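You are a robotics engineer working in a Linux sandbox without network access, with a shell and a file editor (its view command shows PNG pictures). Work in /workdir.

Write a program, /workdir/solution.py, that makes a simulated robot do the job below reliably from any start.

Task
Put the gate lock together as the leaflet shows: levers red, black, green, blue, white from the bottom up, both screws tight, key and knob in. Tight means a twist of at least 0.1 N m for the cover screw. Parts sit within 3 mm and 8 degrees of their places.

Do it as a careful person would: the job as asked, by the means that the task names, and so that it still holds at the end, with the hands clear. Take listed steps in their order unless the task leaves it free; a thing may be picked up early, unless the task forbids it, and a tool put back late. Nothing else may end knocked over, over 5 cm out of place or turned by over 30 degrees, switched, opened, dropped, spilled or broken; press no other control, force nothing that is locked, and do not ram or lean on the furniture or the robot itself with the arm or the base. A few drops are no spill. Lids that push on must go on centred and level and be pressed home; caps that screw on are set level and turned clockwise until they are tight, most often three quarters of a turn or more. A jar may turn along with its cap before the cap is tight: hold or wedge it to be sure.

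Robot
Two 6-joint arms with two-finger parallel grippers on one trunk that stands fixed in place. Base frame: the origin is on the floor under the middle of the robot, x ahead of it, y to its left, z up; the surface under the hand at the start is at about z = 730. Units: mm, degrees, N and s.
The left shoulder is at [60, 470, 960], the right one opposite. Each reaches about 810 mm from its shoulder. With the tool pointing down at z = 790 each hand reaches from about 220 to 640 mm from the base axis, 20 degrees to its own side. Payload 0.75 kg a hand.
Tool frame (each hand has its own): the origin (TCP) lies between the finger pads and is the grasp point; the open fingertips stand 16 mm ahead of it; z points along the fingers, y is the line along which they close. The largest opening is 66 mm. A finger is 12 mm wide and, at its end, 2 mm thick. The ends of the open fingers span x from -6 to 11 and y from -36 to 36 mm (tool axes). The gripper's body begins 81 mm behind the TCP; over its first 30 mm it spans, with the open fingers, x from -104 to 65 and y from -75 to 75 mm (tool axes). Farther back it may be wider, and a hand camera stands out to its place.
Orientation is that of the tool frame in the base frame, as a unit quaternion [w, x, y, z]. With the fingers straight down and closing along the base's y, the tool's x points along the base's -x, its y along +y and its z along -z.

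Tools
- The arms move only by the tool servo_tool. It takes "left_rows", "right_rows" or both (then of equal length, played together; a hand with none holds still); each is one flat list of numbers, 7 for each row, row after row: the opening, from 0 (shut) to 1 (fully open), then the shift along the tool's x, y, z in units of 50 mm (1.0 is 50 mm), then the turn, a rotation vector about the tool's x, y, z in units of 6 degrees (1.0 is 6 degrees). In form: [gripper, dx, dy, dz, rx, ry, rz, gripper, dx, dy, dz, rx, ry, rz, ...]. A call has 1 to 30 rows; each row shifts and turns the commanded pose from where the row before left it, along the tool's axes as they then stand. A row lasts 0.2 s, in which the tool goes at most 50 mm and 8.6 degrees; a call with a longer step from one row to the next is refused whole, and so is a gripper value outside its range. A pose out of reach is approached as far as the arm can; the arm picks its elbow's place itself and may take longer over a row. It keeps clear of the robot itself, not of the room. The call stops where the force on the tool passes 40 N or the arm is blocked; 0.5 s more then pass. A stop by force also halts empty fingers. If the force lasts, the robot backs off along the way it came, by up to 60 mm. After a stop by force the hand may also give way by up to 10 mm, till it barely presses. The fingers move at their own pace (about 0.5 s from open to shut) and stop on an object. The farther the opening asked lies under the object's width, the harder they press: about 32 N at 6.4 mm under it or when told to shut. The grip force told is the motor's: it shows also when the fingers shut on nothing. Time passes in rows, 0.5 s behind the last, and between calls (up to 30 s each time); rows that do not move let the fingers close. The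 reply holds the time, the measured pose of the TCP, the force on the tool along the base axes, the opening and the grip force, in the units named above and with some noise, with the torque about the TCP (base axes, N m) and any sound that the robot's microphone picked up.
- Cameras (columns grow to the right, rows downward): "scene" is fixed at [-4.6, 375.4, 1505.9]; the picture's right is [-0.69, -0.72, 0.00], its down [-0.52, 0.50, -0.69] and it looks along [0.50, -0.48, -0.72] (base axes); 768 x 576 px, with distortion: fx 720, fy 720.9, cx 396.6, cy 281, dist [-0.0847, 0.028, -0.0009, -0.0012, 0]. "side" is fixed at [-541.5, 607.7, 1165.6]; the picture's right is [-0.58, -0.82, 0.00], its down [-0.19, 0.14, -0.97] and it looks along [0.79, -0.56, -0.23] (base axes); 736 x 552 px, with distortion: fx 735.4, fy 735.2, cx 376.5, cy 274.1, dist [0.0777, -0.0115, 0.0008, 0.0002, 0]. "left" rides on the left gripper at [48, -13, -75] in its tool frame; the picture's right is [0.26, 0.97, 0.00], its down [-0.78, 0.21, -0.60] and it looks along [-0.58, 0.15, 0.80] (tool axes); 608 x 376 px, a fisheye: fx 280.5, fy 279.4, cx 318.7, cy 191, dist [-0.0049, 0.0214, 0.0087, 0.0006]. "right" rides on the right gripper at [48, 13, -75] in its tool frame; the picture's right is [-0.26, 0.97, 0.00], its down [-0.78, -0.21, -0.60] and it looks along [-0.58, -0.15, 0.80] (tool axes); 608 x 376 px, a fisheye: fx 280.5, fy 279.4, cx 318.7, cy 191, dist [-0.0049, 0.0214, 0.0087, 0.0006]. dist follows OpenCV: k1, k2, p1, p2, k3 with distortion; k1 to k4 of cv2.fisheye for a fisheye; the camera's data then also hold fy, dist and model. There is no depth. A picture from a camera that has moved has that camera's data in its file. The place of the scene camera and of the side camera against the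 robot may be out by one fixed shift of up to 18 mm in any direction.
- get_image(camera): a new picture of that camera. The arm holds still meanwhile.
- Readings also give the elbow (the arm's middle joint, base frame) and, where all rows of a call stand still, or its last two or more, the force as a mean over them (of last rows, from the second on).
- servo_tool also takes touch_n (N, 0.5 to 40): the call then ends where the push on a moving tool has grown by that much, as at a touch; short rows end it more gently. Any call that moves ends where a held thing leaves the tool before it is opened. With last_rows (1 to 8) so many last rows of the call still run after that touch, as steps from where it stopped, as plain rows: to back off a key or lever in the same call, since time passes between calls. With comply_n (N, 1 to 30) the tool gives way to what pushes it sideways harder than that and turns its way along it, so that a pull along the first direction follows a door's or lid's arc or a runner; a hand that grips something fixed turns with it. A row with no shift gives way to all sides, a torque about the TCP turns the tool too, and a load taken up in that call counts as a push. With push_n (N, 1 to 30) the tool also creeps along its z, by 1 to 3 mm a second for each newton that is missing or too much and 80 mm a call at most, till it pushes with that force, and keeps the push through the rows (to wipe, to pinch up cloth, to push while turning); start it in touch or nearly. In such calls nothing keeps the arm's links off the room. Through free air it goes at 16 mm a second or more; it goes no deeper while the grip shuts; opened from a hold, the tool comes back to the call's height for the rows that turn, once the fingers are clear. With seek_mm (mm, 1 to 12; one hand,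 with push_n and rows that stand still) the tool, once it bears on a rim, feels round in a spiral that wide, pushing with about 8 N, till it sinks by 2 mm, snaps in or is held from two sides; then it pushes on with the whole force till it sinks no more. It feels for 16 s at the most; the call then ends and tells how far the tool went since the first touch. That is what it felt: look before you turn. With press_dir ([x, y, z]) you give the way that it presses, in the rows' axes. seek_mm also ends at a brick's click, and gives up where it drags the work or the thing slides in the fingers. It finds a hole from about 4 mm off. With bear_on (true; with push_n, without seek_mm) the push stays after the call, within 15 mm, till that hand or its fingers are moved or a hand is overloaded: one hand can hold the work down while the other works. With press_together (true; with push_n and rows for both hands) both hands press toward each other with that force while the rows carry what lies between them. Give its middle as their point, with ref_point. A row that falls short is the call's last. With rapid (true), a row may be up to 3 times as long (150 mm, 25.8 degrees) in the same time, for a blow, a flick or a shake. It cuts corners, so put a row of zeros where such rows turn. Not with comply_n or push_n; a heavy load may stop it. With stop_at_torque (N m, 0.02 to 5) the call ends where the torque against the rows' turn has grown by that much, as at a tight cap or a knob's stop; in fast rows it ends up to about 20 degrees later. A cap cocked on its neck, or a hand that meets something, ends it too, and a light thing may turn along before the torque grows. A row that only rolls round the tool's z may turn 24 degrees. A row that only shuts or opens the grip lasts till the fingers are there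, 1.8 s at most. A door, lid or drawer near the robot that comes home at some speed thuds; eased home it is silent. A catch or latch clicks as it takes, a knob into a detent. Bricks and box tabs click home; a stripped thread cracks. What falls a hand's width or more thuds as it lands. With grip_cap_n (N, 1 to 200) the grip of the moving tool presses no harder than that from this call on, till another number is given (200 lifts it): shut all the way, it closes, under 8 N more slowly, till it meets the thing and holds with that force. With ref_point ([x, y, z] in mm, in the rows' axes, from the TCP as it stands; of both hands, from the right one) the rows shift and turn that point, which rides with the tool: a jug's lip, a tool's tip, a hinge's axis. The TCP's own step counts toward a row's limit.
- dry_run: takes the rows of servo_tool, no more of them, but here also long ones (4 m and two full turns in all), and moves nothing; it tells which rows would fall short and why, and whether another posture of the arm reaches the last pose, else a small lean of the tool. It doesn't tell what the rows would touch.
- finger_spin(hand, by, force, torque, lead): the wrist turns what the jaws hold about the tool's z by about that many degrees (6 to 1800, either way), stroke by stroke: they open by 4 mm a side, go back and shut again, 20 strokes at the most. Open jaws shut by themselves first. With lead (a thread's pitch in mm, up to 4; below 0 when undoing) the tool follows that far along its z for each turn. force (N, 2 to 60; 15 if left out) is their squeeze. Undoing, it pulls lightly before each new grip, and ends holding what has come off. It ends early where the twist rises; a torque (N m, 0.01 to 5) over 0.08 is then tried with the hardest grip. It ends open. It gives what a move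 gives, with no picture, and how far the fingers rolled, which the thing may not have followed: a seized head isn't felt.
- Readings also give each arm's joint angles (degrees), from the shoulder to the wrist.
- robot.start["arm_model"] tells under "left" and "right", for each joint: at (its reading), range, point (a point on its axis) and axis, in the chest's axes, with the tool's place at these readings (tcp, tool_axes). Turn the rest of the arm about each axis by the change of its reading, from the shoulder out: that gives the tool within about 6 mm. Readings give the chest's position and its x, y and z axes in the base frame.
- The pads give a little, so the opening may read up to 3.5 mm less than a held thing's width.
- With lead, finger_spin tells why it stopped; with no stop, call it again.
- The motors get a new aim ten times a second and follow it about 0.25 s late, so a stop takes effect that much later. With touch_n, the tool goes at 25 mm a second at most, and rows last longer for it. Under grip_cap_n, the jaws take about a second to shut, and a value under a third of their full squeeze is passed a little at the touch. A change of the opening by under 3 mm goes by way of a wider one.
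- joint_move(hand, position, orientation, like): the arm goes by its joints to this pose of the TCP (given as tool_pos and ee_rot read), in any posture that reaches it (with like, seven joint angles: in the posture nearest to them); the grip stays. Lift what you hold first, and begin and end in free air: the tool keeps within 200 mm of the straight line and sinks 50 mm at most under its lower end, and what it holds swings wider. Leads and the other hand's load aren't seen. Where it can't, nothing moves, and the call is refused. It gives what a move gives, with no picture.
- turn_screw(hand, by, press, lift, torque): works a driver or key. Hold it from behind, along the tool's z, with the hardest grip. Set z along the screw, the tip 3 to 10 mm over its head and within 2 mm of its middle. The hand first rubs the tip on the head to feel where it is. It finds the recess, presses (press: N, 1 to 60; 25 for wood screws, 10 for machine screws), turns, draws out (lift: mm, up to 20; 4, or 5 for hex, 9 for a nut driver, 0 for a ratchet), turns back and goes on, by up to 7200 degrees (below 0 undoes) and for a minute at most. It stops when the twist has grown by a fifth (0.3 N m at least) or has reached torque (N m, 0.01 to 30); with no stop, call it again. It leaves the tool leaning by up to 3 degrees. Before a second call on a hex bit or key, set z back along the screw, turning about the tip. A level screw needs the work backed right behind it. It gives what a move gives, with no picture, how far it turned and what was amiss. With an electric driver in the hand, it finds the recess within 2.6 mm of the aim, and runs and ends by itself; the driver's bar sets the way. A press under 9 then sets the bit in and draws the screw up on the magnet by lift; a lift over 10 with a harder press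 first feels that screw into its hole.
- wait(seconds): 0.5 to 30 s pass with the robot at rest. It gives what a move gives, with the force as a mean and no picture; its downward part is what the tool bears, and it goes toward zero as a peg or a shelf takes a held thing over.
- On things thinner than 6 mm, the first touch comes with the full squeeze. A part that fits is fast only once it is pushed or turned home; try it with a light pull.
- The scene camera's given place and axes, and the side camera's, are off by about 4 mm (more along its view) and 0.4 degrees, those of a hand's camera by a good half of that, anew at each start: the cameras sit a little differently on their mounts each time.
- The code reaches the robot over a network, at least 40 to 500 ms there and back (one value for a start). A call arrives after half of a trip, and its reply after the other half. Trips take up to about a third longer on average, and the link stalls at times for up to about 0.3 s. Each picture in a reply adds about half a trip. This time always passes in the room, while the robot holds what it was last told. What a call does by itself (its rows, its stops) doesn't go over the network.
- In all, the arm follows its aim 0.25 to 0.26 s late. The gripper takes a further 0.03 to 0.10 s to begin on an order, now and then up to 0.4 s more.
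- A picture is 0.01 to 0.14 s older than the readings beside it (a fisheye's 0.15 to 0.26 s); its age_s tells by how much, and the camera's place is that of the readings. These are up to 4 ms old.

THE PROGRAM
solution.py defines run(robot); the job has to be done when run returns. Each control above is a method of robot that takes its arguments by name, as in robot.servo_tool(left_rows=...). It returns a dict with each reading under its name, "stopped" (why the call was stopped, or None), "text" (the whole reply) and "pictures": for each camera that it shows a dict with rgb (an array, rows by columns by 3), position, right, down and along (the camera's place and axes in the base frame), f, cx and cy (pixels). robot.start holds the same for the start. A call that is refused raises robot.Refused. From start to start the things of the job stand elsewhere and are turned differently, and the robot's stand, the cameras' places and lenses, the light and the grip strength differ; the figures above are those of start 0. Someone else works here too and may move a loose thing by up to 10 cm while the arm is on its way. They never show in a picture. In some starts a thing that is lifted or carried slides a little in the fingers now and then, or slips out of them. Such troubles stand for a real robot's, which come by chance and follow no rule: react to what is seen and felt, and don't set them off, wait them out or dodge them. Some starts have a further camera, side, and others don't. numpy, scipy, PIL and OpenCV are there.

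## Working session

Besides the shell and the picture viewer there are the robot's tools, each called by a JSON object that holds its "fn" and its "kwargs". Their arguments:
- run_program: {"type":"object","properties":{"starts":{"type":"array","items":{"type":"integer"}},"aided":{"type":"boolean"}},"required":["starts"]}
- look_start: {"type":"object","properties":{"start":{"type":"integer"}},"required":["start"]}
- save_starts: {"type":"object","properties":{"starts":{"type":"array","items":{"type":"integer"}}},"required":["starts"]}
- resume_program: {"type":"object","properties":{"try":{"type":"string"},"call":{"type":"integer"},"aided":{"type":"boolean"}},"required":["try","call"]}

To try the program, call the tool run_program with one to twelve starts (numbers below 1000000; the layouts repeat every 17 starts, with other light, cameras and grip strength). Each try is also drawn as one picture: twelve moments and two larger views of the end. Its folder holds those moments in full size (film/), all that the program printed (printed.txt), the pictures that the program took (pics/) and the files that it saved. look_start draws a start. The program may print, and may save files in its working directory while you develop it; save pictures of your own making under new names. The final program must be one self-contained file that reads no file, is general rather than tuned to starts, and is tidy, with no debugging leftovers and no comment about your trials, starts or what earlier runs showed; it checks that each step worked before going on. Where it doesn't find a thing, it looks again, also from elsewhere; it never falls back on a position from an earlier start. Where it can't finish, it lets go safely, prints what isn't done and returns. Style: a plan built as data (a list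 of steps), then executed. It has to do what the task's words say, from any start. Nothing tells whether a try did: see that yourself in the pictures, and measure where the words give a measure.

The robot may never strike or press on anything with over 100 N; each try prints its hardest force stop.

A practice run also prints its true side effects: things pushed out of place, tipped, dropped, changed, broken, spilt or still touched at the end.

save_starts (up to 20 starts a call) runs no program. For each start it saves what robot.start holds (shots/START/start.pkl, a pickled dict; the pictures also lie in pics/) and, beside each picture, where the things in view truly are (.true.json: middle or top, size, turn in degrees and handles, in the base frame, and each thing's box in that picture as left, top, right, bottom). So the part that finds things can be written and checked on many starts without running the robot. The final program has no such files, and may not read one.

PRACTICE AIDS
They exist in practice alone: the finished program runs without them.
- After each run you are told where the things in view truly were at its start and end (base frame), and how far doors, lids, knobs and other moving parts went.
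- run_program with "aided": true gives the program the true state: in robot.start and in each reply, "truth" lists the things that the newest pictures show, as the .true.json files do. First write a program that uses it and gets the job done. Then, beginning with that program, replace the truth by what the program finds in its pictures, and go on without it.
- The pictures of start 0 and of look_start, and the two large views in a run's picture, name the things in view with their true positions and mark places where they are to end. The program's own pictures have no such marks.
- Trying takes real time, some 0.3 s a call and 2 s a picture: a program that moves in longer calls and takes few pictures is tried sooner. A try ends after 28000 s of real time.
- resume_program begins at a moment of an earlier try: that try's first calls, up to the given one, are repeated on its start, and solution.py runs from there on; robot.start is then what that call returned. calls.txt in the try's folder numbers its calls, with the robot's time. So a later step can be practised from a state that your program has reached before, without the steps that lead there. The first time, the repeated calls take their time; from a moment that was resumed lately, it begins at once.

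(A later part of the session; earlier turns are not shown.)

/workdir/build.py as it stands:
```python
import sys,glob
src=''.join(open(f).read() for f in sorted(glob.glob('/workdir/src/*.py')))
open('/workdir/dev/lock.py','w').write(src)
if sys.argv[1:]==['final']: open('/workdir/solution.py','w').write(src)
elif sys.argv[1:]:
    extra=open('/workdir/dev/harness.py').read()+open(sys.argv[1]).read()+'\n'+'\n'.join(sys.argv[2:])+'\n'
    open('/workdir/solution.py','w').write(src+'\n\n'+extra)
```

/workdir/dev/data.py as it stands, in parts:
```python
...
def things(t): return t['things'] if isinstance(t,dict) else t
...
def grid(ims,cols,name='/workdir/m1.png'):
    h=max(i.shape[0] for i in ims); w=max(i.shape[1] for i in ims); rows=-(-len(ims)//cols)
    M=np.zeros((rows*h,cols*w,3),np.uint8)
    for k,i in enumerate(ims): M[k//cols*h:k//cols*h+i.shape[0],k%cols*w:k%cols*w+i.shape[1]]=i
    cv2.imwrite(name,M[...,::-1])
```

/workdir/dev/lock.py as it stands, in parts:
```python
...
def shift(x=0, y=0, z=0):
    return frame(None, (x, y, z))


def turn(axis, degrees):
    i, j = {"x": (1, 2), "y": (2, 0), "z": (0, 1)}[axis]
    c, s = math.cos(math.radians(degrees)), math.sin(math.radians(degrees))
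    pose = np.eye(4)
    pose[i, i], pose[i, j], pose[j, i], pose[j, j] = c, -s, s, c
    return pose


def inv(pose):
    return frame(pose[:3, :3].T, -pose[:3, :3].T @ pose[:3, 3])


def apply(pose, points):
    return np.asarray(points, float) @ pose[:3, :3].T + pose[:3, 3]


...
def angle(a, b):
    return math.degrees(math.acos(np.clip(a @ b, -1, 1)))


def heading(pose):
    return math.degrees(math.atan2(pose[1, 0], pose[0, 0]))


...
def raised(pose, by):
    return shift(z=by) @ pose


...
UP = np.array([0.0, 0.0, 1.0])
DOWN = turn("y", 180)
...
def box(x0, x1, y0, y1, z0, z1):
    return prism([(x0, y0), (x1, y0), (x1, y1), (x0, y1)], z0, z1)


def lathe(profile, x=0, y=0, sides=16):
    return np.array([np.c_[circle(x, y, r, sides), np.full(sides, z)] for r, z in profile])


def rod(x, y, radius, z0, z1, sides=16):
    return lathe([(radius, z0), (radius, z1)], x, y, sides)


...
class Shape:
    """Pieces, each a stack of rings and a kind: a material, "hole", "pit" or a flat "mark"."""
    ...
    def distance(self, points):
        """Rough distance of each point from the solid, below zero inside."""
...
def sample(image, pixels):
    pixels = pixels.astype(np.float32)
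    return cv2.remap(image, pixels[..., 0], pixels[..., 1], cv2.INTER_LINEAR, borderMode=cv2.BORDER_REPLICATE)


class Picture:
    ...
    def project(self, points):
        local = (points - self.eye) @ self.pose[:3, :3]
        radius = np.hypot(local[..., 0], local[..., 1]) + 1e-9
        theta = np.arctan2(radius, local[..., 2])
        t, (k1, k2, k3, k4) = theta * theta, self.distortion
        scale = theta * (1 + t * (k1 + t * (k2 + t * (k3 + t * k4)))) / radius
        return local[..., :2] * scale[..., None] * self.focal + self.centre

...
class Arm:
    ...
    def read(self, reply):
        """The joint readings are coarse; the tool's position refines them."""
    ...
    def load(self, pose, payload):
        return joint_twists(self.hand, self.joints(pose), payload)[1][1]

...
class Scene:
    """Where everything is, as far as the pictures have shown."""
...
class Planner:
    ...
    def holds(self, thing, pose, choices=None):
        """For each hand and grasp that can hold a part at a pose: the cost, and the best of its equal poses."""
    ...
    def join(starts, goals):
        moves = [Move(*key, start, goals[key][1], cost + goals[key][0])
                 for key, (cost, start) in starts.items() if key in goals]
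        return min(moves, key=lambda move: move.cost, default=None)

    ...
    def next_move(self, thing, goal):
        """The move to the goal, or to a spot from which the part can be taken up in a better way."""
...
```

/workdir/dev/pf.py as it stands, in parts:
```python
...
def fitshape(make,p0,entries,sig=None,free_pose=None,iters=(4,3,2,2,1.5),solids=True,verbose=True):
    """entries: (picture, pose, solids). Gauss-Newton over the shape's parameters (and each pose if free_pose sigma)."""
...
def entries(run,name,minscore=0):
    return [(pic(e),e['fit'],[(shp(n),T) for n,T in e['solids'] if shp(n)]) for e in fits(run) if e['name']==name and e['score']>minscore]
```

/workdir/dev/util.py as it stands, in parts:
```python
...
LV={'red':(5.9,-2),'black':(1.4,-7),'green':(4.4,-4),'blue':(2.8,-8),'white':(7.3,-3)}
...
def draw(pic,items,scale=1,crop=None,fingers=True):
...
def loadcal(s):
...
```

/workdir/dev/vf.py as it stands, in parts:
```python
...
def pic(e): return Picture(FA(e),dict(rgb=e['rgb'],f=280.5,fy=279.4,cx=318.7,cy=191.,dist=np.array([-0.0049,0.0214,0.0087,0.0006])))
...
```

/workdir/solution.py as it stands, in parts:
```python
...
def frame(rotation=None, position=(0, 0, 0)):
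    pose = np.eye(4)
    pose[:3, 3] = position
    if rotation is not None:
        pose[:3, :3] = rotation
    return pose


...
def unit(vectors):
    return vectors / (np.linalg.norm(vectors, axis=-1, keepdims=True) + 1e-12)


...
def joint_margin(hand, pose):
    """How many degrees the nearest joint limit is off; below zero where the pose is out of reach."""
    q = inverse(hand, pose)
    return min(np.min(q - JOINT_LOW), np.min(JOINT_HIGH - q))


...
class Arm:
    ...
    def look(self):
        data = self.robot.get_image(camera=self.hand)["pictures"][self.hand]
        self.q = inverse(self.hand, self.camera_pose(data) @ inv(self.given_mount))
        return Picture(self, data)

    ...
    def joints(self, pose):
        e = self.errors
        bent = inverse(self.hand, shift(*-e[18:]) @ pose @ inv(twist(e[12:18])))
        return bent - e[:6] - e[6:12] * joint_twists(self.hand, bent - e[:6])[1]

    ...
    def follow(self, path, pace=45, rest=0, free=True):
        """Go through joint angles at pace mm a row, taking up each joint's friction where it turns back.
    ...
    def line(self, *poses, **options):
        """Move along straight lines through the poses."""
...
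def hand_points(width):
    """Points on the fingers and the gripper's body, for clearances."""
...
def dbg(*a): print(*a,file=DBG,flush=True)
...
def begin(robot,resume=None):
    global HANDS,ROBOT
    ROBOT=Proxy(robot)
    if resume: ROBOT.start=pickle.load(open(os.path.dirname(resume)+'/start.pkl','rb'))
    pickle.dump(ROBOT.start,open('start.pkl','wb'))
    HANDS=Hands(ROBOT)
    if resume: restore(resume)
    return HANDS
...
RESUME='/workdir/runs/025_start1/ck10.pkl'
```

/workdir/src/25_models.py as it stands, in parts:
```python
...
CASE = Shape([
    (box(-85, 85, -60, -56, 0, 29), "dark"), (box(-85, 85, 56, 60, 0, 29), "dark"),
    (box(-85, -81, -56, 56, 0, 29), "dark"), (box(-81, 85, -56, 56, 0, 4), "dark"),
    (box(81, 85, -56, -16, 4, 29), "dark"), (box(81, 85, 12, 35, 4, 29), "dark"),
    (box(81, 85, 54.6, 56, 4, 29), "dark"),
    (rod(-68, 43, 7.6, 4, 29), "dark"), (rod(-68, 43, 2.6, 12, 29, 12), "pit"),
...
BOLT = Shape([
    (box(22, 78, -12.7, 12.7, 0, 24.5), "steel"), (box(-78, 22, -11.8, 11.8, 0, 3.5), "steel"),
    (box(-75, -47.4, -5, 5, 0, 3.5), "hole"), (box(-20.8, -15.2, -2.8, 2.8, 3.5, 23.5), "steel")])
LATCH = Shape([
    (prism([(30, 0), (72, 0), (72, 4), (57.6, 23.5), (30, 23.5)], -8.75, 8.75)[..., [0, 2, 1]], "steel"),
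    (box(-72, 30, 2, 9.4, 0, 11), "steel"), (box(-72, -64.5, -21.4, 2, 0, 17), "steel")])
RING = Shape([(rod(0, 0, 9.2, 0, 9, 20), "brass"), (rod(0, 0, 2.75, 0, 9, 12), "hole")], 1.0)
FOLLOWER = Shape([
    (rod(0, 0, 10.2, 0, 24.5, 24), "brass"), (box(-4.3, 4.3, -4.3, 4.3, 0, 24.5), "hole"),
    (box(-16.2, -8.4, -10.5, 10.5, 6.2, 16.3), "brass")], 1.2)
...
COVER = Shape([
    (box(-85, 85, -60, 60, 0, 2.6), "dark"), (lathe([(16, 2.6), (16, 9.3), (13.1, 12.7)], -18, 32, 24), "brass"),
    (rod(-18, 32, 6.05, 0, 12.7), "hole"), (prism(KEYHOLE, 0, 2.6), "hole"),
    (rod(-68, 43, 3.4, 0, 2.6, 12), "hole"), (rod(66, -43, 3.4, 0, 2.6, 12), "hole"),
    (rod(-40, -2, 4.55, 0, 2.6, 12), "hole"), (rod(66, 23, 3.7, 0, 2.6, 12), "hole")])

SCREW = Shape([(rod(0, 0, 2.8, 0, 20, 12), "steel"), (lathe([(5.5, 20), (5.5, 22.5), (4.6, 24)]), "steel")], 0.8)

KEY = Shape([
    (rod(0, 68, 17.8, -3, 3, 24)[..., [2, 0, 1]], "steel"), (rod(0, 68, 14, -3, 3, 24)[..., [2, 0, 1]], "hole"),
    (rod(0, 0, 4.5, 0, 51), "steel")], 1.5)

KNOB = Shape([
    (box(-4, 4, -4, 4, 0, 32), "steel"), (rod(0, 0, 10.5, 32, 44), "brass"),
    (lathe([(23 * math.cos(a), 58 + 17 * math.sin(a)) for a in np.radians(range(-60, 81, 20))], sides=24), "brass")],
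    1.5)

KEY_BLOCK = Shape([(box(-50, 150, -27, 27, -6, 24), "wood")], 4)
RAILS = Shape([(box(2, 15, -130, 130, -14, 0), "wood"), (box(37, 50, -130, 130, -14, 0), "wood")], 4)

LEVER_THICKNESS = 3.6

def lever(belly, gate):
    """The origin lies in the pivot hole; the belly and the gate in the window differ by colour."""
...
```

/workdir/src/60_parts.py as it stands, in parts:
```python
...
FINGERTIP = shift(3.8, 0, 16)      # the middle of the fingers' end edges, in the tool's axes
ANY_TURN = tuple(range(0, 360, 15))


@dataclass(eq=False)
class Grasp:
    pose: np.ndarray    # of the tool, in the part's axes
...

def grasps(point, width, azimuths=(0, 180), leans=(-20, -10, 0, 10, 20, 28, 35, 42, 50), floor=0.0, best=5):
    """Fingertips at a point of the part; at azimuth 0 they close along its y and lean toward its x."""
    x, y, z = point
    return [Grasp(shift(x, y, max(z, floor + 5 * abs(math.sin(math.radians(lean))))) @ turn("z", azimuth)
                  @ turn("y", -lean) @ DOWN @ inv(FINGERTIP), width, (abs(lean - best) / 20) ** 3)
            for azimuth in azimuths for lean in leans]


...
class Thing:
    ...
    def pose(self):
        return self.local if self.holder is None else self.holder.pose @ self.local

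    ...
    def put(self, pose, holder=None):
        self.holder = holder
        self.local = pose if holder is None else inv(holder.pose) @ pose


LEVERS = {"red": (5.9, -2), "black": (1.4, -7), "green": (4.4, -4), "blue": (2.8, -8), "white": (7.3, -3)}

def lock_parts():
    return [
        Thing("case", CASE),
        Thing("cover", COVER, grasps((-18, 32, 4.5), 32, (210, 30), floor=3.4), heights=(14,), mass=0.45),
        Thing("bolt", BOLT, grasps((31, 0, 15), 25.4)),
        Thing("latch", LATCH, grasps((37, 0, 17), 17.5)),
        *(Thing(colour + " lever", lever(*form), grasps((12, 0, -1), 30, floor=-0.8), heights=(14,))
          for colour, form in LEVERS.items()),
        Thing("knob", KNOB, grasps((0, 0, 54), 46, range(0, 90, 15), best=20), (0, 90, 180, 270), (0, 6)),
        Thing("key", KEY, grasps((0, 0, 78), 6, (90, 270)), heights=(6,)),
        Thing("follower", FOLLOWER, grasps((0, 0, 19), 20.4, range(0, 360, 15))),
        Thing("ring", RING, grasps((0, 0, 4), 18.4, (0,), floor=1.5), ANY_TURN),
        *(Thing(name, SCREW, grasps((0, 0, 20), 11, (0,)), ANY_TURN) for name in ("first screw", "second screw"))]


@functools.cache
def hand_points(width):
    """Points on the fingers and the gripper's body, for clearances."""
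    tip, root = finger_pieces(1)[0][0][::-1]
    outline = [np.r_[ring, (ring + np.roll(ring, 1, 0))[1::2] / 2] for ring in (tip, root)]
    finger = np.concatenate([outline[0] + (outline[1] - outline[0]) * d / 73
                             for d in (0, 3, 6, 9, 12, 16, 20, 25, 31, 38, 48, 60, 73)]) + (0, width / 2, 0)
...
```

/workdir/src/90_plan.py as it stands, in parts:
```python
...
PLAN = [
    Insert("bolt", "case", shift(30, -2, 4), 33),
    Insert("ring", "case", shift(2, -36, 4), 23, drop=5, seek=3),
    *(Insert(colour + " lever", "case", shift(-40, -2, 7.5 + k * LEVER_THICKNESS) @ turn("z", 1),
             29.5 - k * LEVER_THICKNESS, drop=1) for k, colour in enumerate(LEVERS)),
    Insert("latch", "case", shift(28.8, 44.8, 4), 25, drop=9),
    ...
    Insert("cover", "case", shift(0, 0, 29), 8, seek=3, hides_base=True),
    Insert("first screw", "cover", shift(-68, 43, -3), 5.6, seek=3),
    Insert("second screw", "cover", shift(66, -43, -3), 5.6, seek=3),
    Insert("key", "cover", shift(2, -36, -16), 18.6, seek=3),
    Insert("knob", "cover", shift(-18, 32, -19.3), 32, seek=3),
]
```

View /workdir/m1.png

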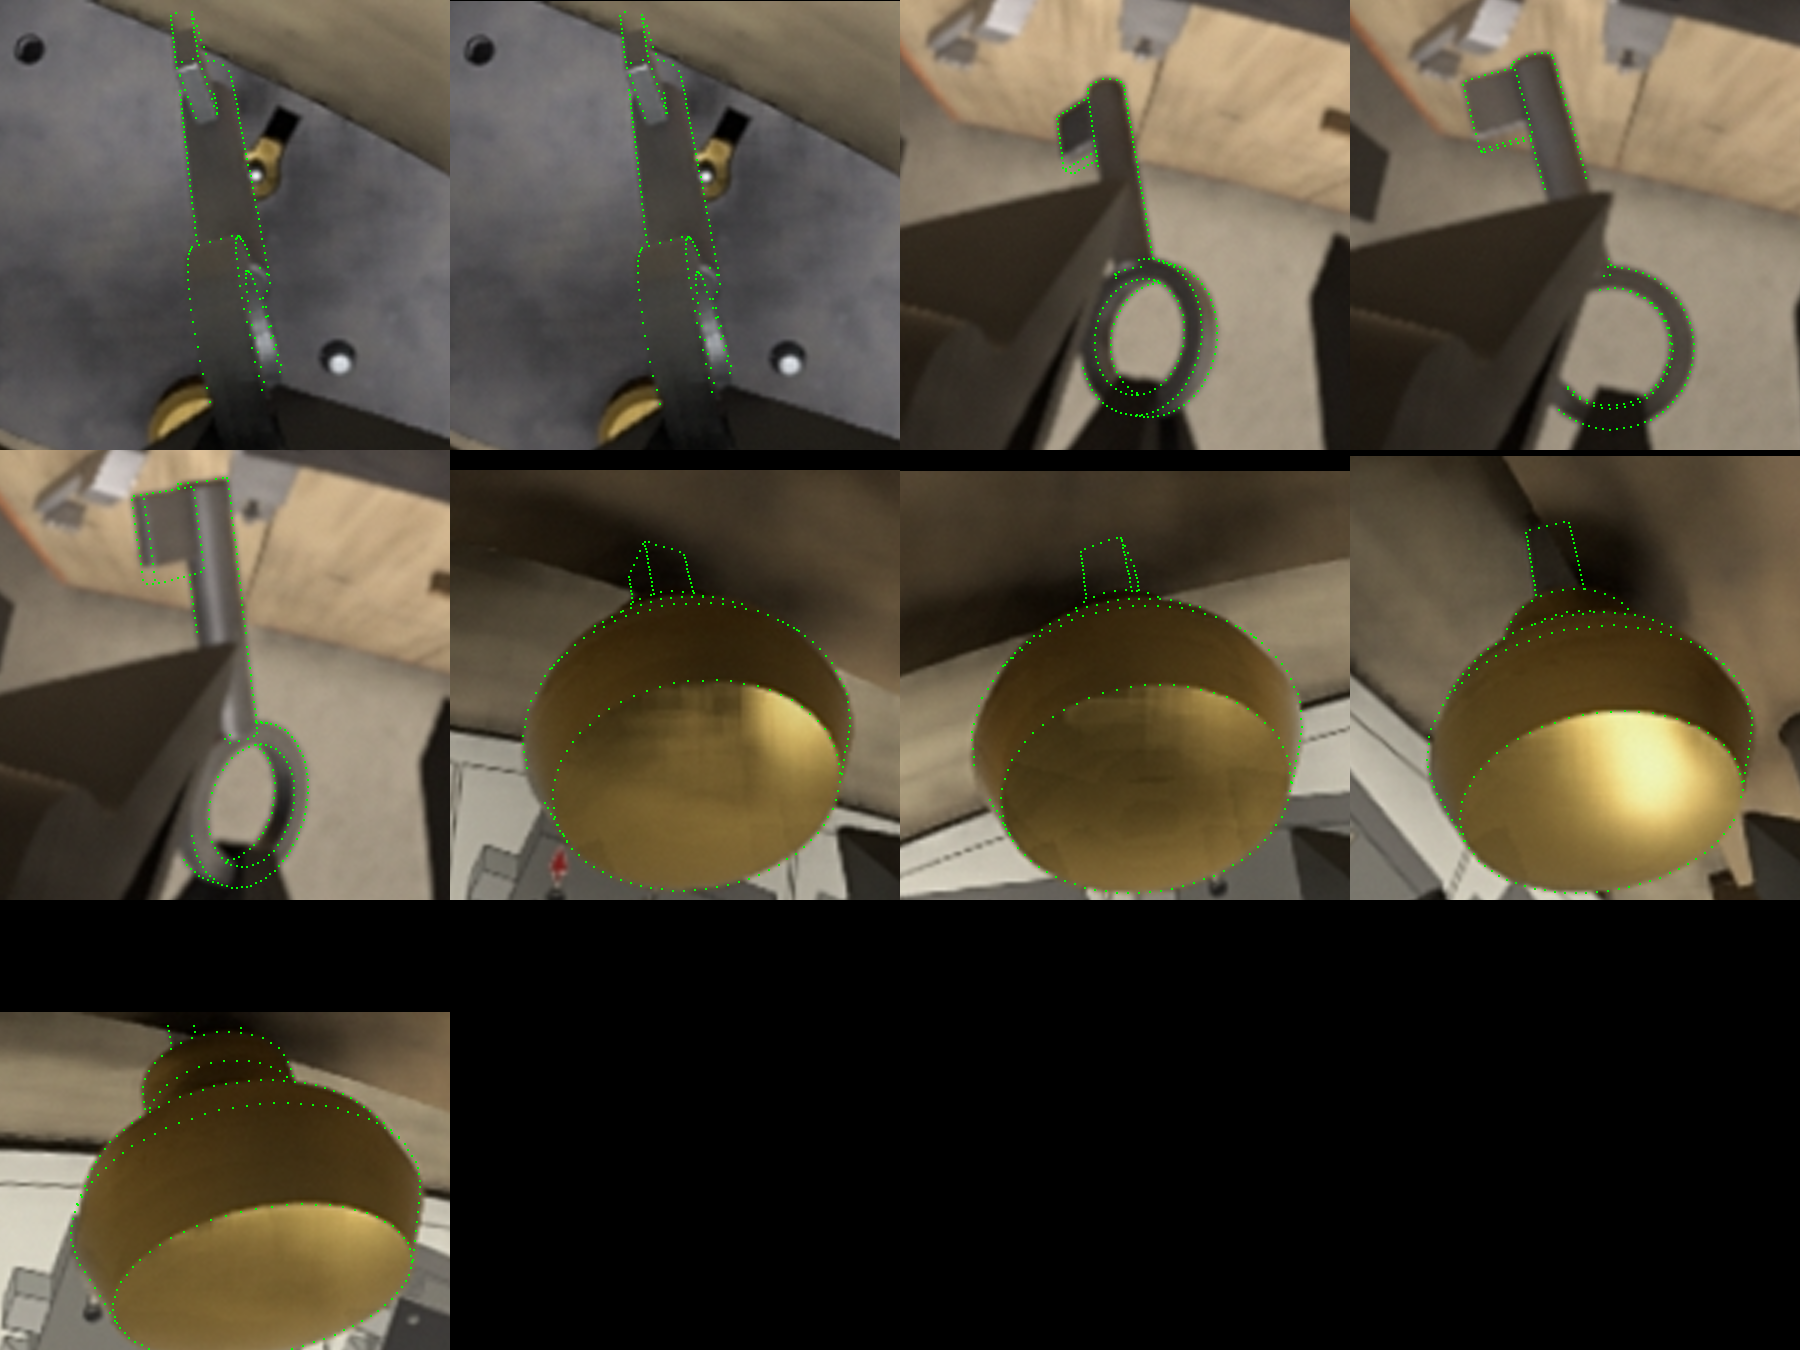

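```bash
cd /workdir/dev; cat p1.py; cat > f4.py <<'E'
from pf import *
def screw(p): return Shape([(rod(0,0,p[0],0,p[1],12),"steel"),(lathe([(p[2],p[1]),(p[2],p[3]),(p[4],p[5])]),"steel"),(rod(0,0,p[6],21,p[5],12),"pit")],0.83)
E=entries('026','SCREW')+entries('025','SCREW')
p,poses=fitshape(screw,[2.8,20,5.5,22.1,4.6,24,2.9],E,sig=[.5,.5,.3,1,1,.2,1],free_pose=(1,1,1,2,2,1),iters=(3,3,2,2,2))
ims=[draw(e[0],it,8,(e[0].project(apply(T,(0,0,16))),28)) for e,T in list(zip(E,poses))[::3] for it in ([],[(screw(p),T)])]
grid(ims,4)
E
OMP_NUM_THREADS=1 python3 f4.py
```

```text
from util import *
NM={'screw1':'first screw','screw2':'second screw',**{c:c+' lever' for c in LV}}
def scene_for(s):
    A,P,T,TP,G=loadcal(s); sc=Scene(list(A.values()))
    for n,(sh,p) in TP.items(): sc.things[NM.get(n,n)].put(p)
    sc.things['block']=Thing('block',KEY_BLOCK,local=sc.things['key'].pose)
    sc.things['rails']=Thing('rails',RAILS,local=sc.things['white lever'].pose)
    return sc,P
if __name__=='__main__':
  for s in range(17):
    sc,P=scene_for(s); pl=Planner(sc); out=[]; t=time.process_time()
    for st in PLAN:
        th=sc.things[st.part]; goal=sc.things[st.base].pose@shift(*st.seat)
        m=pl.direct(th,th.pose,raised(goal,st.drop))
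        out.append(st.part[:4]+(':--' if m is None else f':{m.arm.hand[0]}{angle(m.grasp.pose[:3,2],-UP)*-np.sign(m.grasp.pose[2,0]+1e-9):.0f}/{m.cost:.0f}'))
        th.put(goal)
    print(s,' '.join(out),round(time.process_time()-t,1))
[ 2.82 19.59  5.35 22.05  4.57 23.94  2.85] 0.448
[ 2.85 19.42  5.28 22.15  4.56 23.92  2.82] 0.469
[ 2.9  19.4   5.28 22.13  4.55 23.94  2.8 ] 0.479
[ 2.93 19.37  5.28 22.09  4.55 23.95  2.79] 0.488
[ 2.94 19.34  5.27 22.1   4.55 23.96  2.78] 0.493
sd [0.04 0.18 0.07 0.36 0.03 0.11 0.03]
```

View /workdir/m1.png

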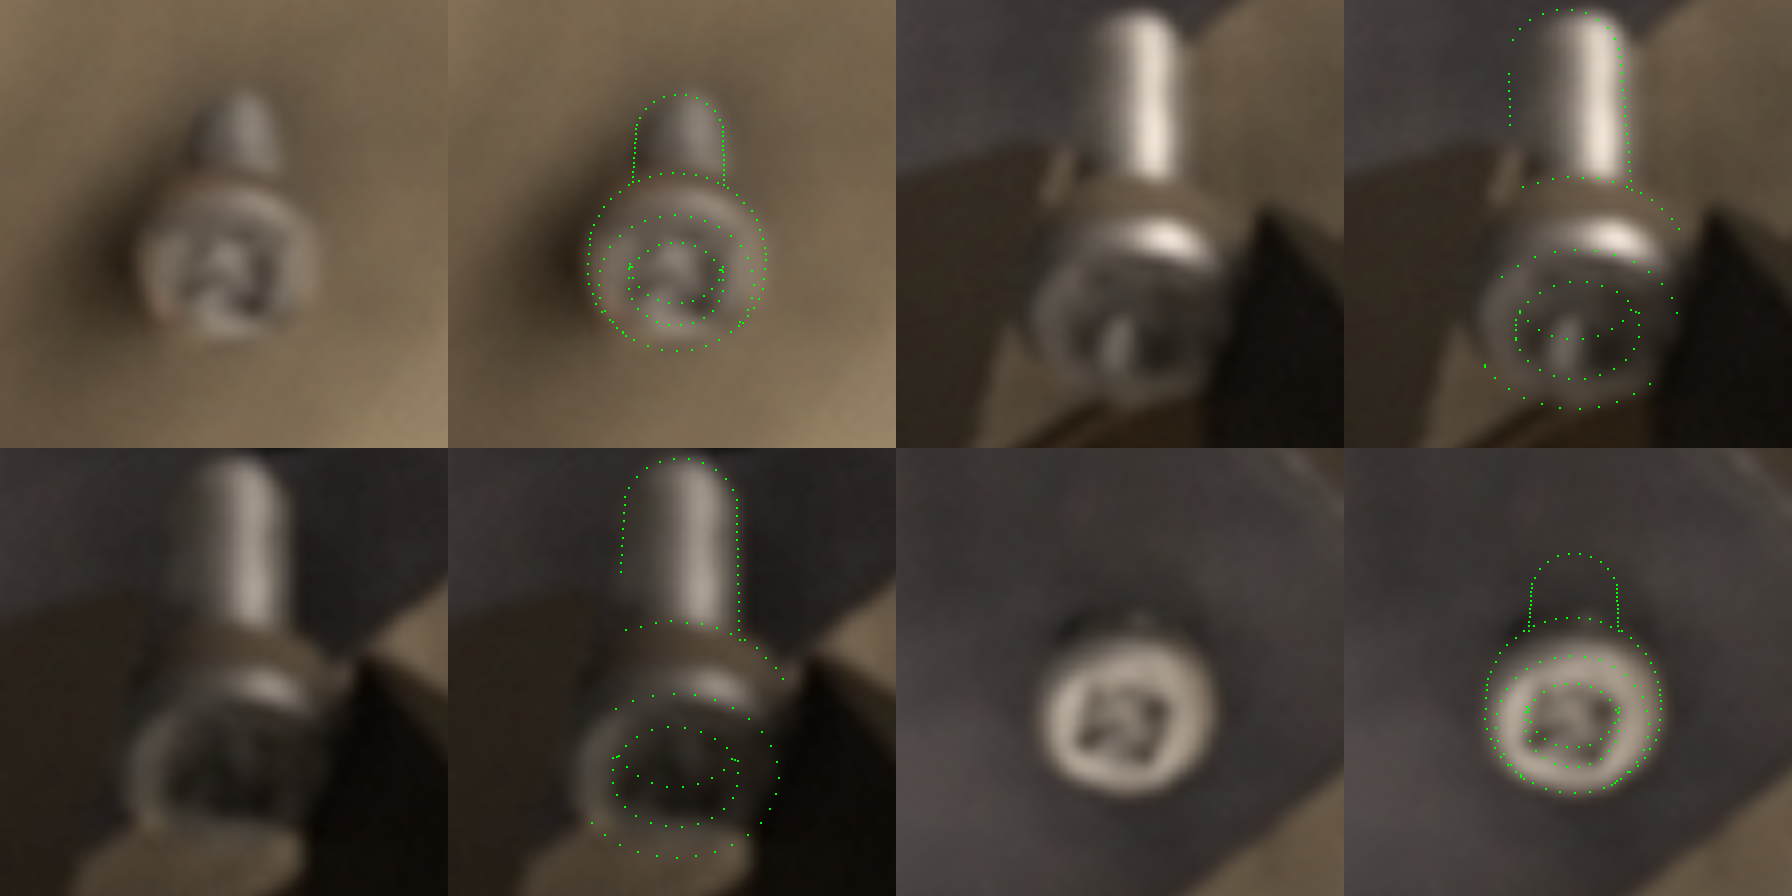

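```bash
cd /workdir; python3 - <<'E'
f='src/25_models.py'; s=open(f).read()
a=s.index('SCREW = Shape'); b=s.index('KEY_BLOCK =')
s=s[:a]+'''SCREW = Shape([
    (rod(0, 0, 3, 0, 19.5, 12), "steel"),
    (lathe([(5.4, 19.5), (5.4, 22), (5.05, 23), (4.3, 23.7), (3, 24)]), "steel")], 0.8)

KEY = Shape([
    (rod(0, 68, 17.85, -2.9, 2.9, 24)[..., [2, 0, 1]], "steel"),
    (rod(0, 68, 13.2, -2.9, 2.9, 24)[..., [2, 0, 1]], "hole"),
    (rod(0, 0, 4.7, 0, 52.3), "steel"), (box(-1.75, 1.75, -16.2, -4.1, 0.8, 15), "steel")], 1.5)

KNOB = Shape([
    (box(-4, 4, -4, 4, 0, 31), "steel"), (rod(0, 0, 10.8, 31, 37, 20), "brass"), (rod(0, 0, 8, 37, 44), "brass"),
    (lathe([(11, 44), (17, 47), (20.9, 51), (23, 57), (22.2, 62), (19, 68), (10, 71.5), (2, 72.5)], sides=24), "brass")],
    1.5)

'''+s[b:]
open(f,'w').write(s)
f='src/60_parts.py'; s=open(f).read()
a=s.index('def grasps('); b=s.index('@dataclass(eq=False)\nclass Thing')
s=s[:a]+'''def grasps(point, width, azimuths=(0, 180), leans=LEANS, depth=0, floor=0.0, best=5, cost=0):
    """Fingertips at a depth past a point of the part; at azimuth 0 they close along y and lean toward x."""
    x, y, z = point
    return [Grasp(shift(x, y, max(z, floor + 5 * abs(math.sin(math.radians(lean))))) @ turn("z", azimuth)
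                  @ turn("y", -lean) @ DOWN @ shift(z=depth) @ inv(FINGERTIP), width,
                  cost + (abs(lean - best) / 25) ** 3)
            for azimuth in azimuths for lean in leans]


'''+s[b:]
s=s.replace("ANY_TURN = tuple(range(0, 360, 15))\n","ANY_TURN = tuple(range(0, 360, 15))\nLEANS = (-20, -10, 0, 7, 14, 21, 28, 35, 42, 50)\n")
a=s.index('def lock_parts'); b=s.index('@functools.cache')
s=s[:a]+'''def lock_parts():
    lever_grasps = (grasps((12, 0, -1), 30, floor=-0.8)
                    + grasps((9.5, -3, 0), 41.1, (90, 270), LEANS[:-2], floor=-0.8, cost=2))
    key_grasps = grasps((0, 0, 68), 5.8, (90, 270), depth=-9, best=15) + grasps((0, 0, 68), 35.7, depth=4, cost=3)
    return [
        Thing("case", CASE),
        Thing("cover", COVER, grasps((-18, 32, 4.5), 32, (210, 30), floor=3.4), heights=(14,), mass=0.45),
        Thing("bolt", BOLT, grasps((31, 0, 15), 25.4), mass=0.33, centre=(35, 0, 10)),
        Thing("latch", LATCH, grasps((37, 0, 17), 17.5), mass=0.2, centre=(17, 0, 9)),
        *(Thing(colour + " lever", lever(*form), lever_grasps, heights=(14,), mass=0.05, centre=(25, 0, 2))
          for colour, form in LEVERS.items()),
        Thing("knob", KNOB, grasps((0, 0, 57), 46, range(0, 90, 15), depth=5, best=28), (0, 90, 180, 270), (0, 6),
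              mass=0.3, centre=(0, 0, 55)),
        Thing("key", KEY, key_grasps, heights=(6,), mass=0.05, centre=(0, 0, 40)),
        Thing("follower", FOLLOWER, grasps((0, 0, 19), 20.4, ANY_TURN), mass=0.06),
        Thing("ring", RING, grasps((0, 0, 4), 18.4, (0,), floor=1.5), ANY_TURN),
        *(Thing(name, SCREW, grasps((0, 0, 21.5), 11, (0,), depth=3, best=10), ANY_TURN)
          for name in ("first screw", "second screw"))]


'''+s[b:]
open(f,'w').write(s)
f='src/90_plan.py'; s=open(f).read()
s=s.replace('shift(-68, 43, -3), 5.6','shift(-68, 43, -10), 13').replace('shift(66, -43, -3), 5.6','shift(66, -43, -10), 13').replace('shift(2, -36, -16), 18.6','shift(2, -36, -16), 19').replace('shift(-18, 32, -19.3), 32','shift(-18, 32, -18), 31')
open(f,'w').write(s)
E
python3 build.py; cd dev; cat > p1.py <<'E'
from util import *
import sys
NM={'screw1':'first screw','screw2':'second screw',**{c:c+' lever' for c in LV}}
def scene_for(s):
    A,P,T,TP,G=loadcal(s); sc=Scene(list(A.values()))
    for n,(sh,p) in TP.items(): sc.things[NM.get(n,n)].put(p)
    sc.things['block']=Thing('block',KEY_BLOCK,local=sc.things['key'].pose)
    sc.things['rails']=Thing('rails',RAILS,local=sc.things['white lever'].pose)
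    return sc,P
def d(m,th):
    return f'{m.arm.hand[0]}{angle(m.grasp.pose[:3,2],-UP)*np.sign(m.grasp.pose[2,0]+1e-9):.0f}{"*" if m.grasp.width!=th.grasps[0].width else ""}/{m.cost:.0f}'
if __name__=='__main__':
  for s in range(int(sys.argv[1]),17,2):
    sc,P=scene_for(s); pl=Planner(sc); out=[]; t=time.process_time()
    for st in PLAN:
        if not isinstance(st,Insert): continue
        th=sc.things[st.part]; goal=sc.things[st.base].pose@st.seat; o=[]
        for k in range(3):
            m=pl.next_move(th,raised(goal,st.drop))
            o.append('--' if m is None else d(m,th))
            if m is None or m.final: break
            th.put(m.goal)
        out.append(st.part[:4]+':'+'>'.join(o))
        th.put(goal)
    print(s,' '.join(out),round(time.process_time()-t,1),flush=True)
E
export OMP_NUM_THREADS=1; (python3 p1.py 0 > /tmp/a & python3 p1.py 1 > /tmp/b; wait); sort -n /tmp/a /tmp/b
```

```text
0 bolt:r-14/2 ring:r-35/6 red :l-14*/4>r-14/2 blac:l10/2>r-14/3 gree:l-21*/5>r-14/2 blue:l10/2>r-14/3 whit:l10/3>r-14/3 latc:r0/4 foll:r-35/5 cove:r10/4 firs:r-21/2 seco:r-7/1 key:r-28/2 knob:r-14/2 8.7
1 bolt:r10/2 ring:l-28/4 red :l-21/5 blac:l-14/6 gree:l-21/6 blue:l-14/6 whit:l-14/6 latc:r10/3 foll:l-21/4 cove:r0/2 firs:l-14/2 seco:r-21/2 key:r-28/2 knob:r-21/1 3.6
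2 bolt:r10/2 ring:r-21/3 red :l-21*/4>r-7/2 blac:r-14/4 gree:l-28*/6>r-7/2 blue:r-21/5 whit:r-35/7 latc:r10/3 foll:l-21/2>r0/2 cove:r0/2 firs:r-35/4 seco:r-21/2 key:r-14/1 knob:r-14/1 7.4
3 bolt:r10/3 ring:r0/1 red :l-14*/4>r0/2 blac:r-14/3 gree:l-14*/4>r-7/2 blue:r-14/4 whit:r20/6 latc:r0/2 foll:r-7/1 cove:r0/1 firs:l-7/1>r-7/1 seco:r0/1 key:r-7/1 knob:r-14/1 10.6
4 bolt:r-14/2 ring:l-14/3 red :l-14/5 blac:l-14/6 gree:l-14/5 blue:l-14/6 whit:l-14/5 latc:r-7/3 foll:l-21/3 cove:r10/2>l-21/2 firs:l-14/1 seco:l-28/2 key:-- knob:r-28/1 3.3
5 bolt:r-14/3 ring:r-21/2 red :l-35/7 blac:l10/2>r-7/3 gree:l-28/7 blue:l-28/8 whit:l-28/7 latc:r0/3 foll:r-14/2 cove:r0/2 firs:r-14/1 seco:l-14/1>r0/1 key:r-21/2 knob:r-21/1 12.2
6 bolt:r-14/2 ring:-- red :l-35/8 blac:l-28*/8 gree:l-28*/8 blue:l-28*/8 whit:l-28*/7 latc:r0/3 foll:r10/2 cove:r0/2 firs:l-28/2 seco:l-35/4 key:r-42/5 knob:r-28/2 4.2
7 bolt:r-14/2 ring:l0/1>r-7/1 red :l-28/7 blac:l-28/7 gree:l-28/8 blue:l-28/7 whit:l-28/7 latc:r0/3 foll:l-7/2>r-14/2 cove:r0/2 firs:r-21/2 seco:l-14/1>r-7/1 key:r-42/4 knob:r-28/1 24.5
8 bolt:r-14/3 ring:l-14/1>r-7/1 red :l-14*/4>r-14/2 blac:l10/2>r-14/2 gree:l-21*/4>r-14/2 blue:l10/3>r-14/2 whit:l10/3>r-14/2 latc:r0/3 foll:l0/2>r-14/2 cove:r-14/3 firs:l-28/2>r-14/1 seco:r-35/3 key:r-35/3 knob:r-35/2 24.8
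9 bolt:r10/2 ring:r0/1 red :l10/3>r-7/2 blac:r-28/6 gree:l-14*/4>r-7/2 blue:l10/3>r-7/2 whit:l10/3>r-7/2 latc:r10/3 foll:r-28/4 cove:r-7/2 firs:r-14/1 seco:l-50/8>r0/1 key:r-21/2 knob:r-21/3 14.8
10 bolt:r-7/3 ring:r-14/2 red :l10/3>r-14/2 blac:l10/2>r-14/2 gree:l-35/9 blue:l10/2>r-14/2 whit:l-35/9 latc:r10/4 foll:r-7/3 cove:r0/2 firs:r-28/3 seco:r-35/5 key:r-14/1 knob:r-21/1 9.3
11 bolt:r-7/3 ring:-- red :l-28/6 blac:r-35/6 gree:l-28/7 blue:l-28/7 whit:l-28/7 latc:r10/5 foll:l-28/5 cove:r0/2 firs:r-7/1 seco:l-42/6 key:r-14/1 knob:r-21/1 3.9
12 bolt:r-14/2 ring:r-21/2 red :l-14*/4>r-14/2 blac:l-35/8 gree:l-28*/5>r-7/2 blue:l-35/8 whit:l-28/8 latc:r0/2 foll:r-28/5 cove:r-7/2 firs:r-21/2 seco:-- key:r-28/2 knob:r-21/1 10.4
13 bolt:r-14/2 ring:-- red :l10/2>r-14/2 blac:l10/2>r-14/3 gree:l-35/9 blue:l10/2>r-14/3 whit:l-35/8 latc:r10/3 foll:r-42/8 cove:r-7/2 firs:r-21/2 seco:l-21/2>r0/1 key:r-35/4 knob:r-21/1 17.7
14 bolt:r-14/2 ring:r-28/3 red :l-21/5 blac:l-21/6 gree:l-21/6 blue:l-21/6 whit:l-21/6 latc:r0/3 foll:r-7/2 cove:r0/3 firs:l-35/3 seco:r-28/3 key:r-21/2 knob:r-21/1 3.7
15 bolt:r-14/2 ring:-- red :l-35/7 blac:l-35/9 gree:l-35/8 blue:l-35/8 whit:l-35/8 latc:r0/3 foll:r-21/2 cove:r0/2 firs:r-14/1 seco:l-28/2>r0/1 key:r-42/4 knob:r-28/2 19.3
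16 bolt:r-14/2 ring:r0/1 red :l-14*/4>r-7/2 blac:r-28/5 gree:l-21*/5>r-7/2 blue:l10/3>r-7/2 whit:l-14*/4>r-7/2 latc:r10/4 foll:l-7/1>r-7/1 cove:r0/2 firs:r-14/1 seco:r0/1 key:r-21/2 knob:r-21/1 11.9
```

```bash
cd /workdir/dev; cat > p2.py <<'E'
from p1 import *
for s,name in ((6,'ring'),(11,'ring'),(13,'ring'),(15,'ring'),(4,'key'),(12,'second screw')):
    sc,P=scene_for(s); pl=Planner(sc)
    for st in PLAN:
        th=sc.things[st.part]; goal=sc.things[st.base].pose@st.seat
        if st.part==name: break
        th.put(goal)
    S,G=pl.holds(th,th.pose),pl.holds(th,raised(goal,st.drop))
    f=lambda D:[(a.hand[0],round(angle(g.pose[:3,2],-UP)*np.sign(g.pose[2,0]+1e-9)),g.width,round(float(c),1)) for (a,g),(c,p) in D.items()]
    print(s,name,th.pose[:3,3],heading(th.pose),f(S),f(G))
    print('   ',[(n,round(float(t.shape.distance(apply(inv(t.pose),th.pose[None,:3,3]+(0,0,5)))[0]))) for n,t in sc.things.items() if t.shape.distance(apply(inv(t.pose),th.pose[None,:3,3]))[0]<70])
E
OMP_NUM_THREADS=1 python3 p2.py
```

```text
6 ring [676.71 114.45 730.  ] 58.03846145562574 [] [('r', -7, 18.4, 0.8), ('r', 0, 18.4, 0.8), ('r', -14, 18.4, 0.9), ('r', 10, 18.4, 1.0), ('r', -21, 18.4, 1.3), ('r', 20, 18.4, 1.5), ('r', -28, 18.4, 1.7), ('r', -35, 18.4, 2.3), ('r', -42, 18.4, 3.9), ('r', -50, 18.4, 6.0), ('l', -35, 18.4, 6.4)]
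    [('ring', -4)]
11 ring [ 452.97 -274.01  730.  ] -84.65253010670595 [] [('r', 0, 18.4, 0.6), ('r', -7, 18.4, 0.6), ('r', 10, 18.4, 0.8), ('r', -14, 18.4, 0.8), ('r', -21, 18.4, 1.2), ('r', 20, 18.4, 1.3), ('r', -28, 18.4, 1.7), ('r', -35, 18.4, 2.3), ('r', -42, 18.4, 3.8), ('l', -42, 18.4, 4.4), ('r', -50, 18.4, 6.6), ('l', -50, 18.4, 8.0)]
    [('cover', 9), ('bolt', 67), ('ring', -4), ('block', 61)]
13 ring [634.94 -65.83 730.  ] -170.91122906090254 [] [('r', -7, 18.4, 0.5), ('r', 0, 18.4, 0.5), ('r', 10, 18.4, 0.7), ('r', -14, 18.4, 0.8), ('r', 20, 18.4, 1.5), ('r', -21, 18.4, 1.6), ('r', -28, 18.4, 2.0), ('r', -35, 18.4, 2.6), ('r', -42, 18.4, 6.6)]
    [('key', 59), ('ring', -4), ('block', 32)]
15 ring [708.08 163.39 730.  ] -93.76709197899375 [] [('r', -7, 18.4, 0.6), ('r', 0, 18.4, 0.6), ('r', -14, 18.4, 0.8), ('r', 10, 18.4, 0.8), ('r', -21, 18.4, 1.3), ('r', 20, 18.4, 1.4), ('r', -28, 18.4, 1.9), ('r', -35, 18.4, 2.6), ('r', -42, 18.4, 6.6)]
    [('ring', -4)]
4 key [592.15  29.22 736.  ] -84.03697487261796 [] [('r', -14, 5.8, 0.7), ('r', -21, 5.8, 0.7), ('r', -7, 5.8, 0.8), ('r', -28, 5.8, 0.8), ('r', 0, 5.8, 1.0), ('l', -21, 5.8, 1.1), ('r', -35, 5.8, 1.1), ('l', -28, 5.8, 1.1), ('l', -14, 5.8, 1.3), ('l', -35, 5.8, 1.3), ('r', -42, 5.8, 1.5), ('r', 0, 5.8, 1.6), ('l', -42, 5.8, 1.8), ('r', 10, 5.8, 1.8), ('r', -14, 35.7, 2.2), ('r', -7, 35.7, 2.2), ('l', -14, 35.7, 2.3), ('r', -21, 35.7, 2.3), ('l', -21, 35.7, 2.3), ('r', 0, 35.7, 2.4), ('r', -7, 5.8, 2.4), ('r', -50, 5.8, 2.4), ('r', 20, 5.8, 2.5), ('l', -28, 35.7, 2.6), ('l', 10, 5.8, 2.6), ('r', -28, 35.7, 2.6), ('l', -50, 5.8, 2.6), ('l', 20, 5.8, 2.7), ('l', -7, 35.7, 2.9), ('r', 10, 35.7, 3.0), ('l', -35, 35.7, 3.1), ('r', 0, 35.7, 3.1), ('r', -35, 35.7, 3.2), ('r', 20, 35.7, 3.2), ('l', 10, 35.7, 3.4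), ('l', 20, 35.7, 3.5), ('r', -7, 35.7, 3.6), ('l', -42, 35.7, 4.0), ('r', -42, 35.7, 4.0), ('r', -50, 35.7, 5.5), ('l', -50, 35.7, 5.5)]
    [('key', -5), ('block', -11)]
12 second screw [ 645.  -126.7  730. ] -3.0671064351252735 [] [('r', 0, 11, 0.6), ('r', -7, 11, 0.6), ('r', -14, 11, 0.8), ('r', 10, 11, 0.9), ('r', -21, 11, 1.0), ('r', -28, 11, 1.3), ('r', 20, 11, 1.6), ('r', -35, 11, 1.7), ('r', -42, 11, 2.4), ('r', -50, 11, 3.6), ('l', -50, 11, 4.4)]
    [('second screw', -3), ('block', 43)]
```

```bash
cd /workdir; cat > dev/x10.py <<'E'
def main(robot):
    H=begin(robot,RESUME); L,R=H.arms['left'],H.arms['right']; out=[]
    R.opening=20
    R.line(shift(400,-100,900)@DOWN)
    def look_from(eye,at):
        best=None
        for roll in range(0,360,30):
            z=unit(np.array(at)-eye); x=unit(np.cross(UP,z)); C=frame(np.array([x,np.cross(z,x),z]).T,eye)@turn('z',roll)
            T=C@inv(L.mount); m=joint_margin('left',T)
            if apply(T,hand_points(66))[:,2].min()>850 and (best is None or m>best[0]): best=m,T
        dbg(best[0]); return best[1]
    L.follow([L.joints(look_from(np.array([400,170,990.]),(400,-100,990)))],rest=1)
    for r in (0,45,45,45,45,-225,-45):
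        if r: R.roll(r)
        p=L.look(); out.append(dict(rgb=p.rgb,pose=p.pose,tool=p.tool,width=p.width,hand='left',other=R.pose,ow=R.width))
    pickle.dump(out,open('hand.pkl','wb'))
E
python3 build.py dev/x10.py "RESUME='/workdir/runs/021_start1/ck1.pkl'"; sed -i 's/TEST//' solution.py
```

```text
(no output)
```

{"fn": "resume_program", "kwargs": {"try": "021_start1", "call": 19, "aided": true}}

```text
start 1: the program ran to its end; ended at 40 s after 15 calls; force stops 0; side effects: none; picture: runs/034_start1/film.png
truly, at the start (base frame, mm): lock case middle [408.0, -64.0, 748.0], turned -86.0 degrees; dead bolt middle [362.0, -250.0, 742.0], turned 89.0 degrees; brass ward ring middle [570.0, 152.0, 734.0], turned 164.0 degrees; red-marked lock lever middle [447.0, 190.0, 746.0], turned -90.0 degrees; black-marked lock lever middle [293.0, 190.0, 746.0], turned -90.0 degrees; green-marked lock lever middle [500.0, 190.0, 746.0], turned -90.0 degrees; blue-marked lock lever middle [345.0, 190.0, 746.0], turned -90.0 degrees; white-marked lock lever middle [394.0, 190.0, 746.0], turned -90.0 degrees; bevelled latch middle [275.0, -320.0, 742.0], turned 64.0 degrees; brass follower middle [427.0, 281.0, 743.0], turned 91.0 degrees; lock cover plate middle [516.0, -306.0, 751.0], turned -88.0 degrees; gate key middle [527.0, -33.0, 779.0], turned -92.0 degrees; brass door knob middle [556.0, -80.0, 767.0], turned 178.0 degrees; cover screw middle [269.0, 35.0, 742.0], turned -116.0 degrees; cover screw middle [254.0, 125.0, 742.0], turned -74.0 degrees; cross screwdriver middle [250.0, -108.0, 745.0], turned -95.0 degrees
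truly, at the end (base frame, mm): lock case middle [408.0, -64.0, 748.0], turned -86.0 degrees; dead bolt middle [362.0, -250.0, 742.0], turned 89.0 degrees; brass ward ring middle [570.0, 152.0, 734.0], turned 164.0 degrees; red-marked lock lever middle [447.0, 190.0, 746.0], turned -90.0 degrees; black-marked lock lever middle [293.0, 190.0, 746.0], turned -90.0 degrees; green-marked lock lever middle [500.0, 190.0, 746.0], turned -90.0 degrees; blue-marked lock lever middle [345.0, 190.0, 746.0], turned -90.0 degrees; white-marked lock lever middle [394.0, 190.0, 746.0], turned -90.0 degrees; bevelled latch middle [275.0, -320.0, 742.0], turned 64.0 degrees; brass follower middle [427.0, 281.0, 743.0], turned 91.0 degrees; lock cover plate middle [516.0, -306.0, 751.0], turned -88.0 degrees; gate key middle [527.0, -33.0, 779.0], turned -92.0 degrees; brass door knob middle [556.0, -80.0, 767.0], turned 178.0 degrees; cover screw middle [269.0, 35.0, 742.0], turned -116.0 degrees; cover screw middle [254.0, 125.0, 742.0], turned -74.0 degrees; key block middle [525.0, -83.0, 745.0], turned -92.0 degrees
cpu 1
```

```bash
cd /workdir/dev; cat > h1.py <<'E'
from vf import *
E=pickle.load(open(sorted(glob.glob('/workdir/runs/*/hand.pkl'))[-1],'rb')); ims=[]
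for e in E:
    p=pic(e); T=e['other']; a=apply(inv(T),p.eye); az=np.degrees(np.arctan2(a[1],a[0])); k=round(az/90)%2
    if abs(az-90*round(az/90))>25: continue
    u,z=np.meshgrid(np.arange(-130,130,.4),np.arange(-220,30,.4)); P=np.zeros(u.shape+(3,)); P[...,0 if k else 1]=u; P[...,2]=z
    im=(255*(sample(p.rgb,p.project(apply(T,P)))/255.)**.55).astype(np.uint8)
    for g in range(-120,130,20): cv2.line(im,(int((g+130)/.4),0),(int((g+130)/.4),624),(0,200,0),1) if g%40==0 else None; cv2.putText(im,str(g),(int((g+130)/.4)-10,620),0,.35,(255,255,0))
    for g in range(-200,30,40): cv2.line(im,(0,int((g+220)/.4)),(650,int((g+220)/.4)),(0,200,0),1); cv2.putText(im,str(g),(0,int((g+220)/.4)),0,.35,(255,255,0))
    cv2.putText(im,('x' if k else 'y')+str(a.round()),(50,14),0,.5,(255,255,0)); ims.append(im)
grid(ims,2)
E
OMP_NUM_THREADS=1 python3 h1.py
```

```text
(no output)
```

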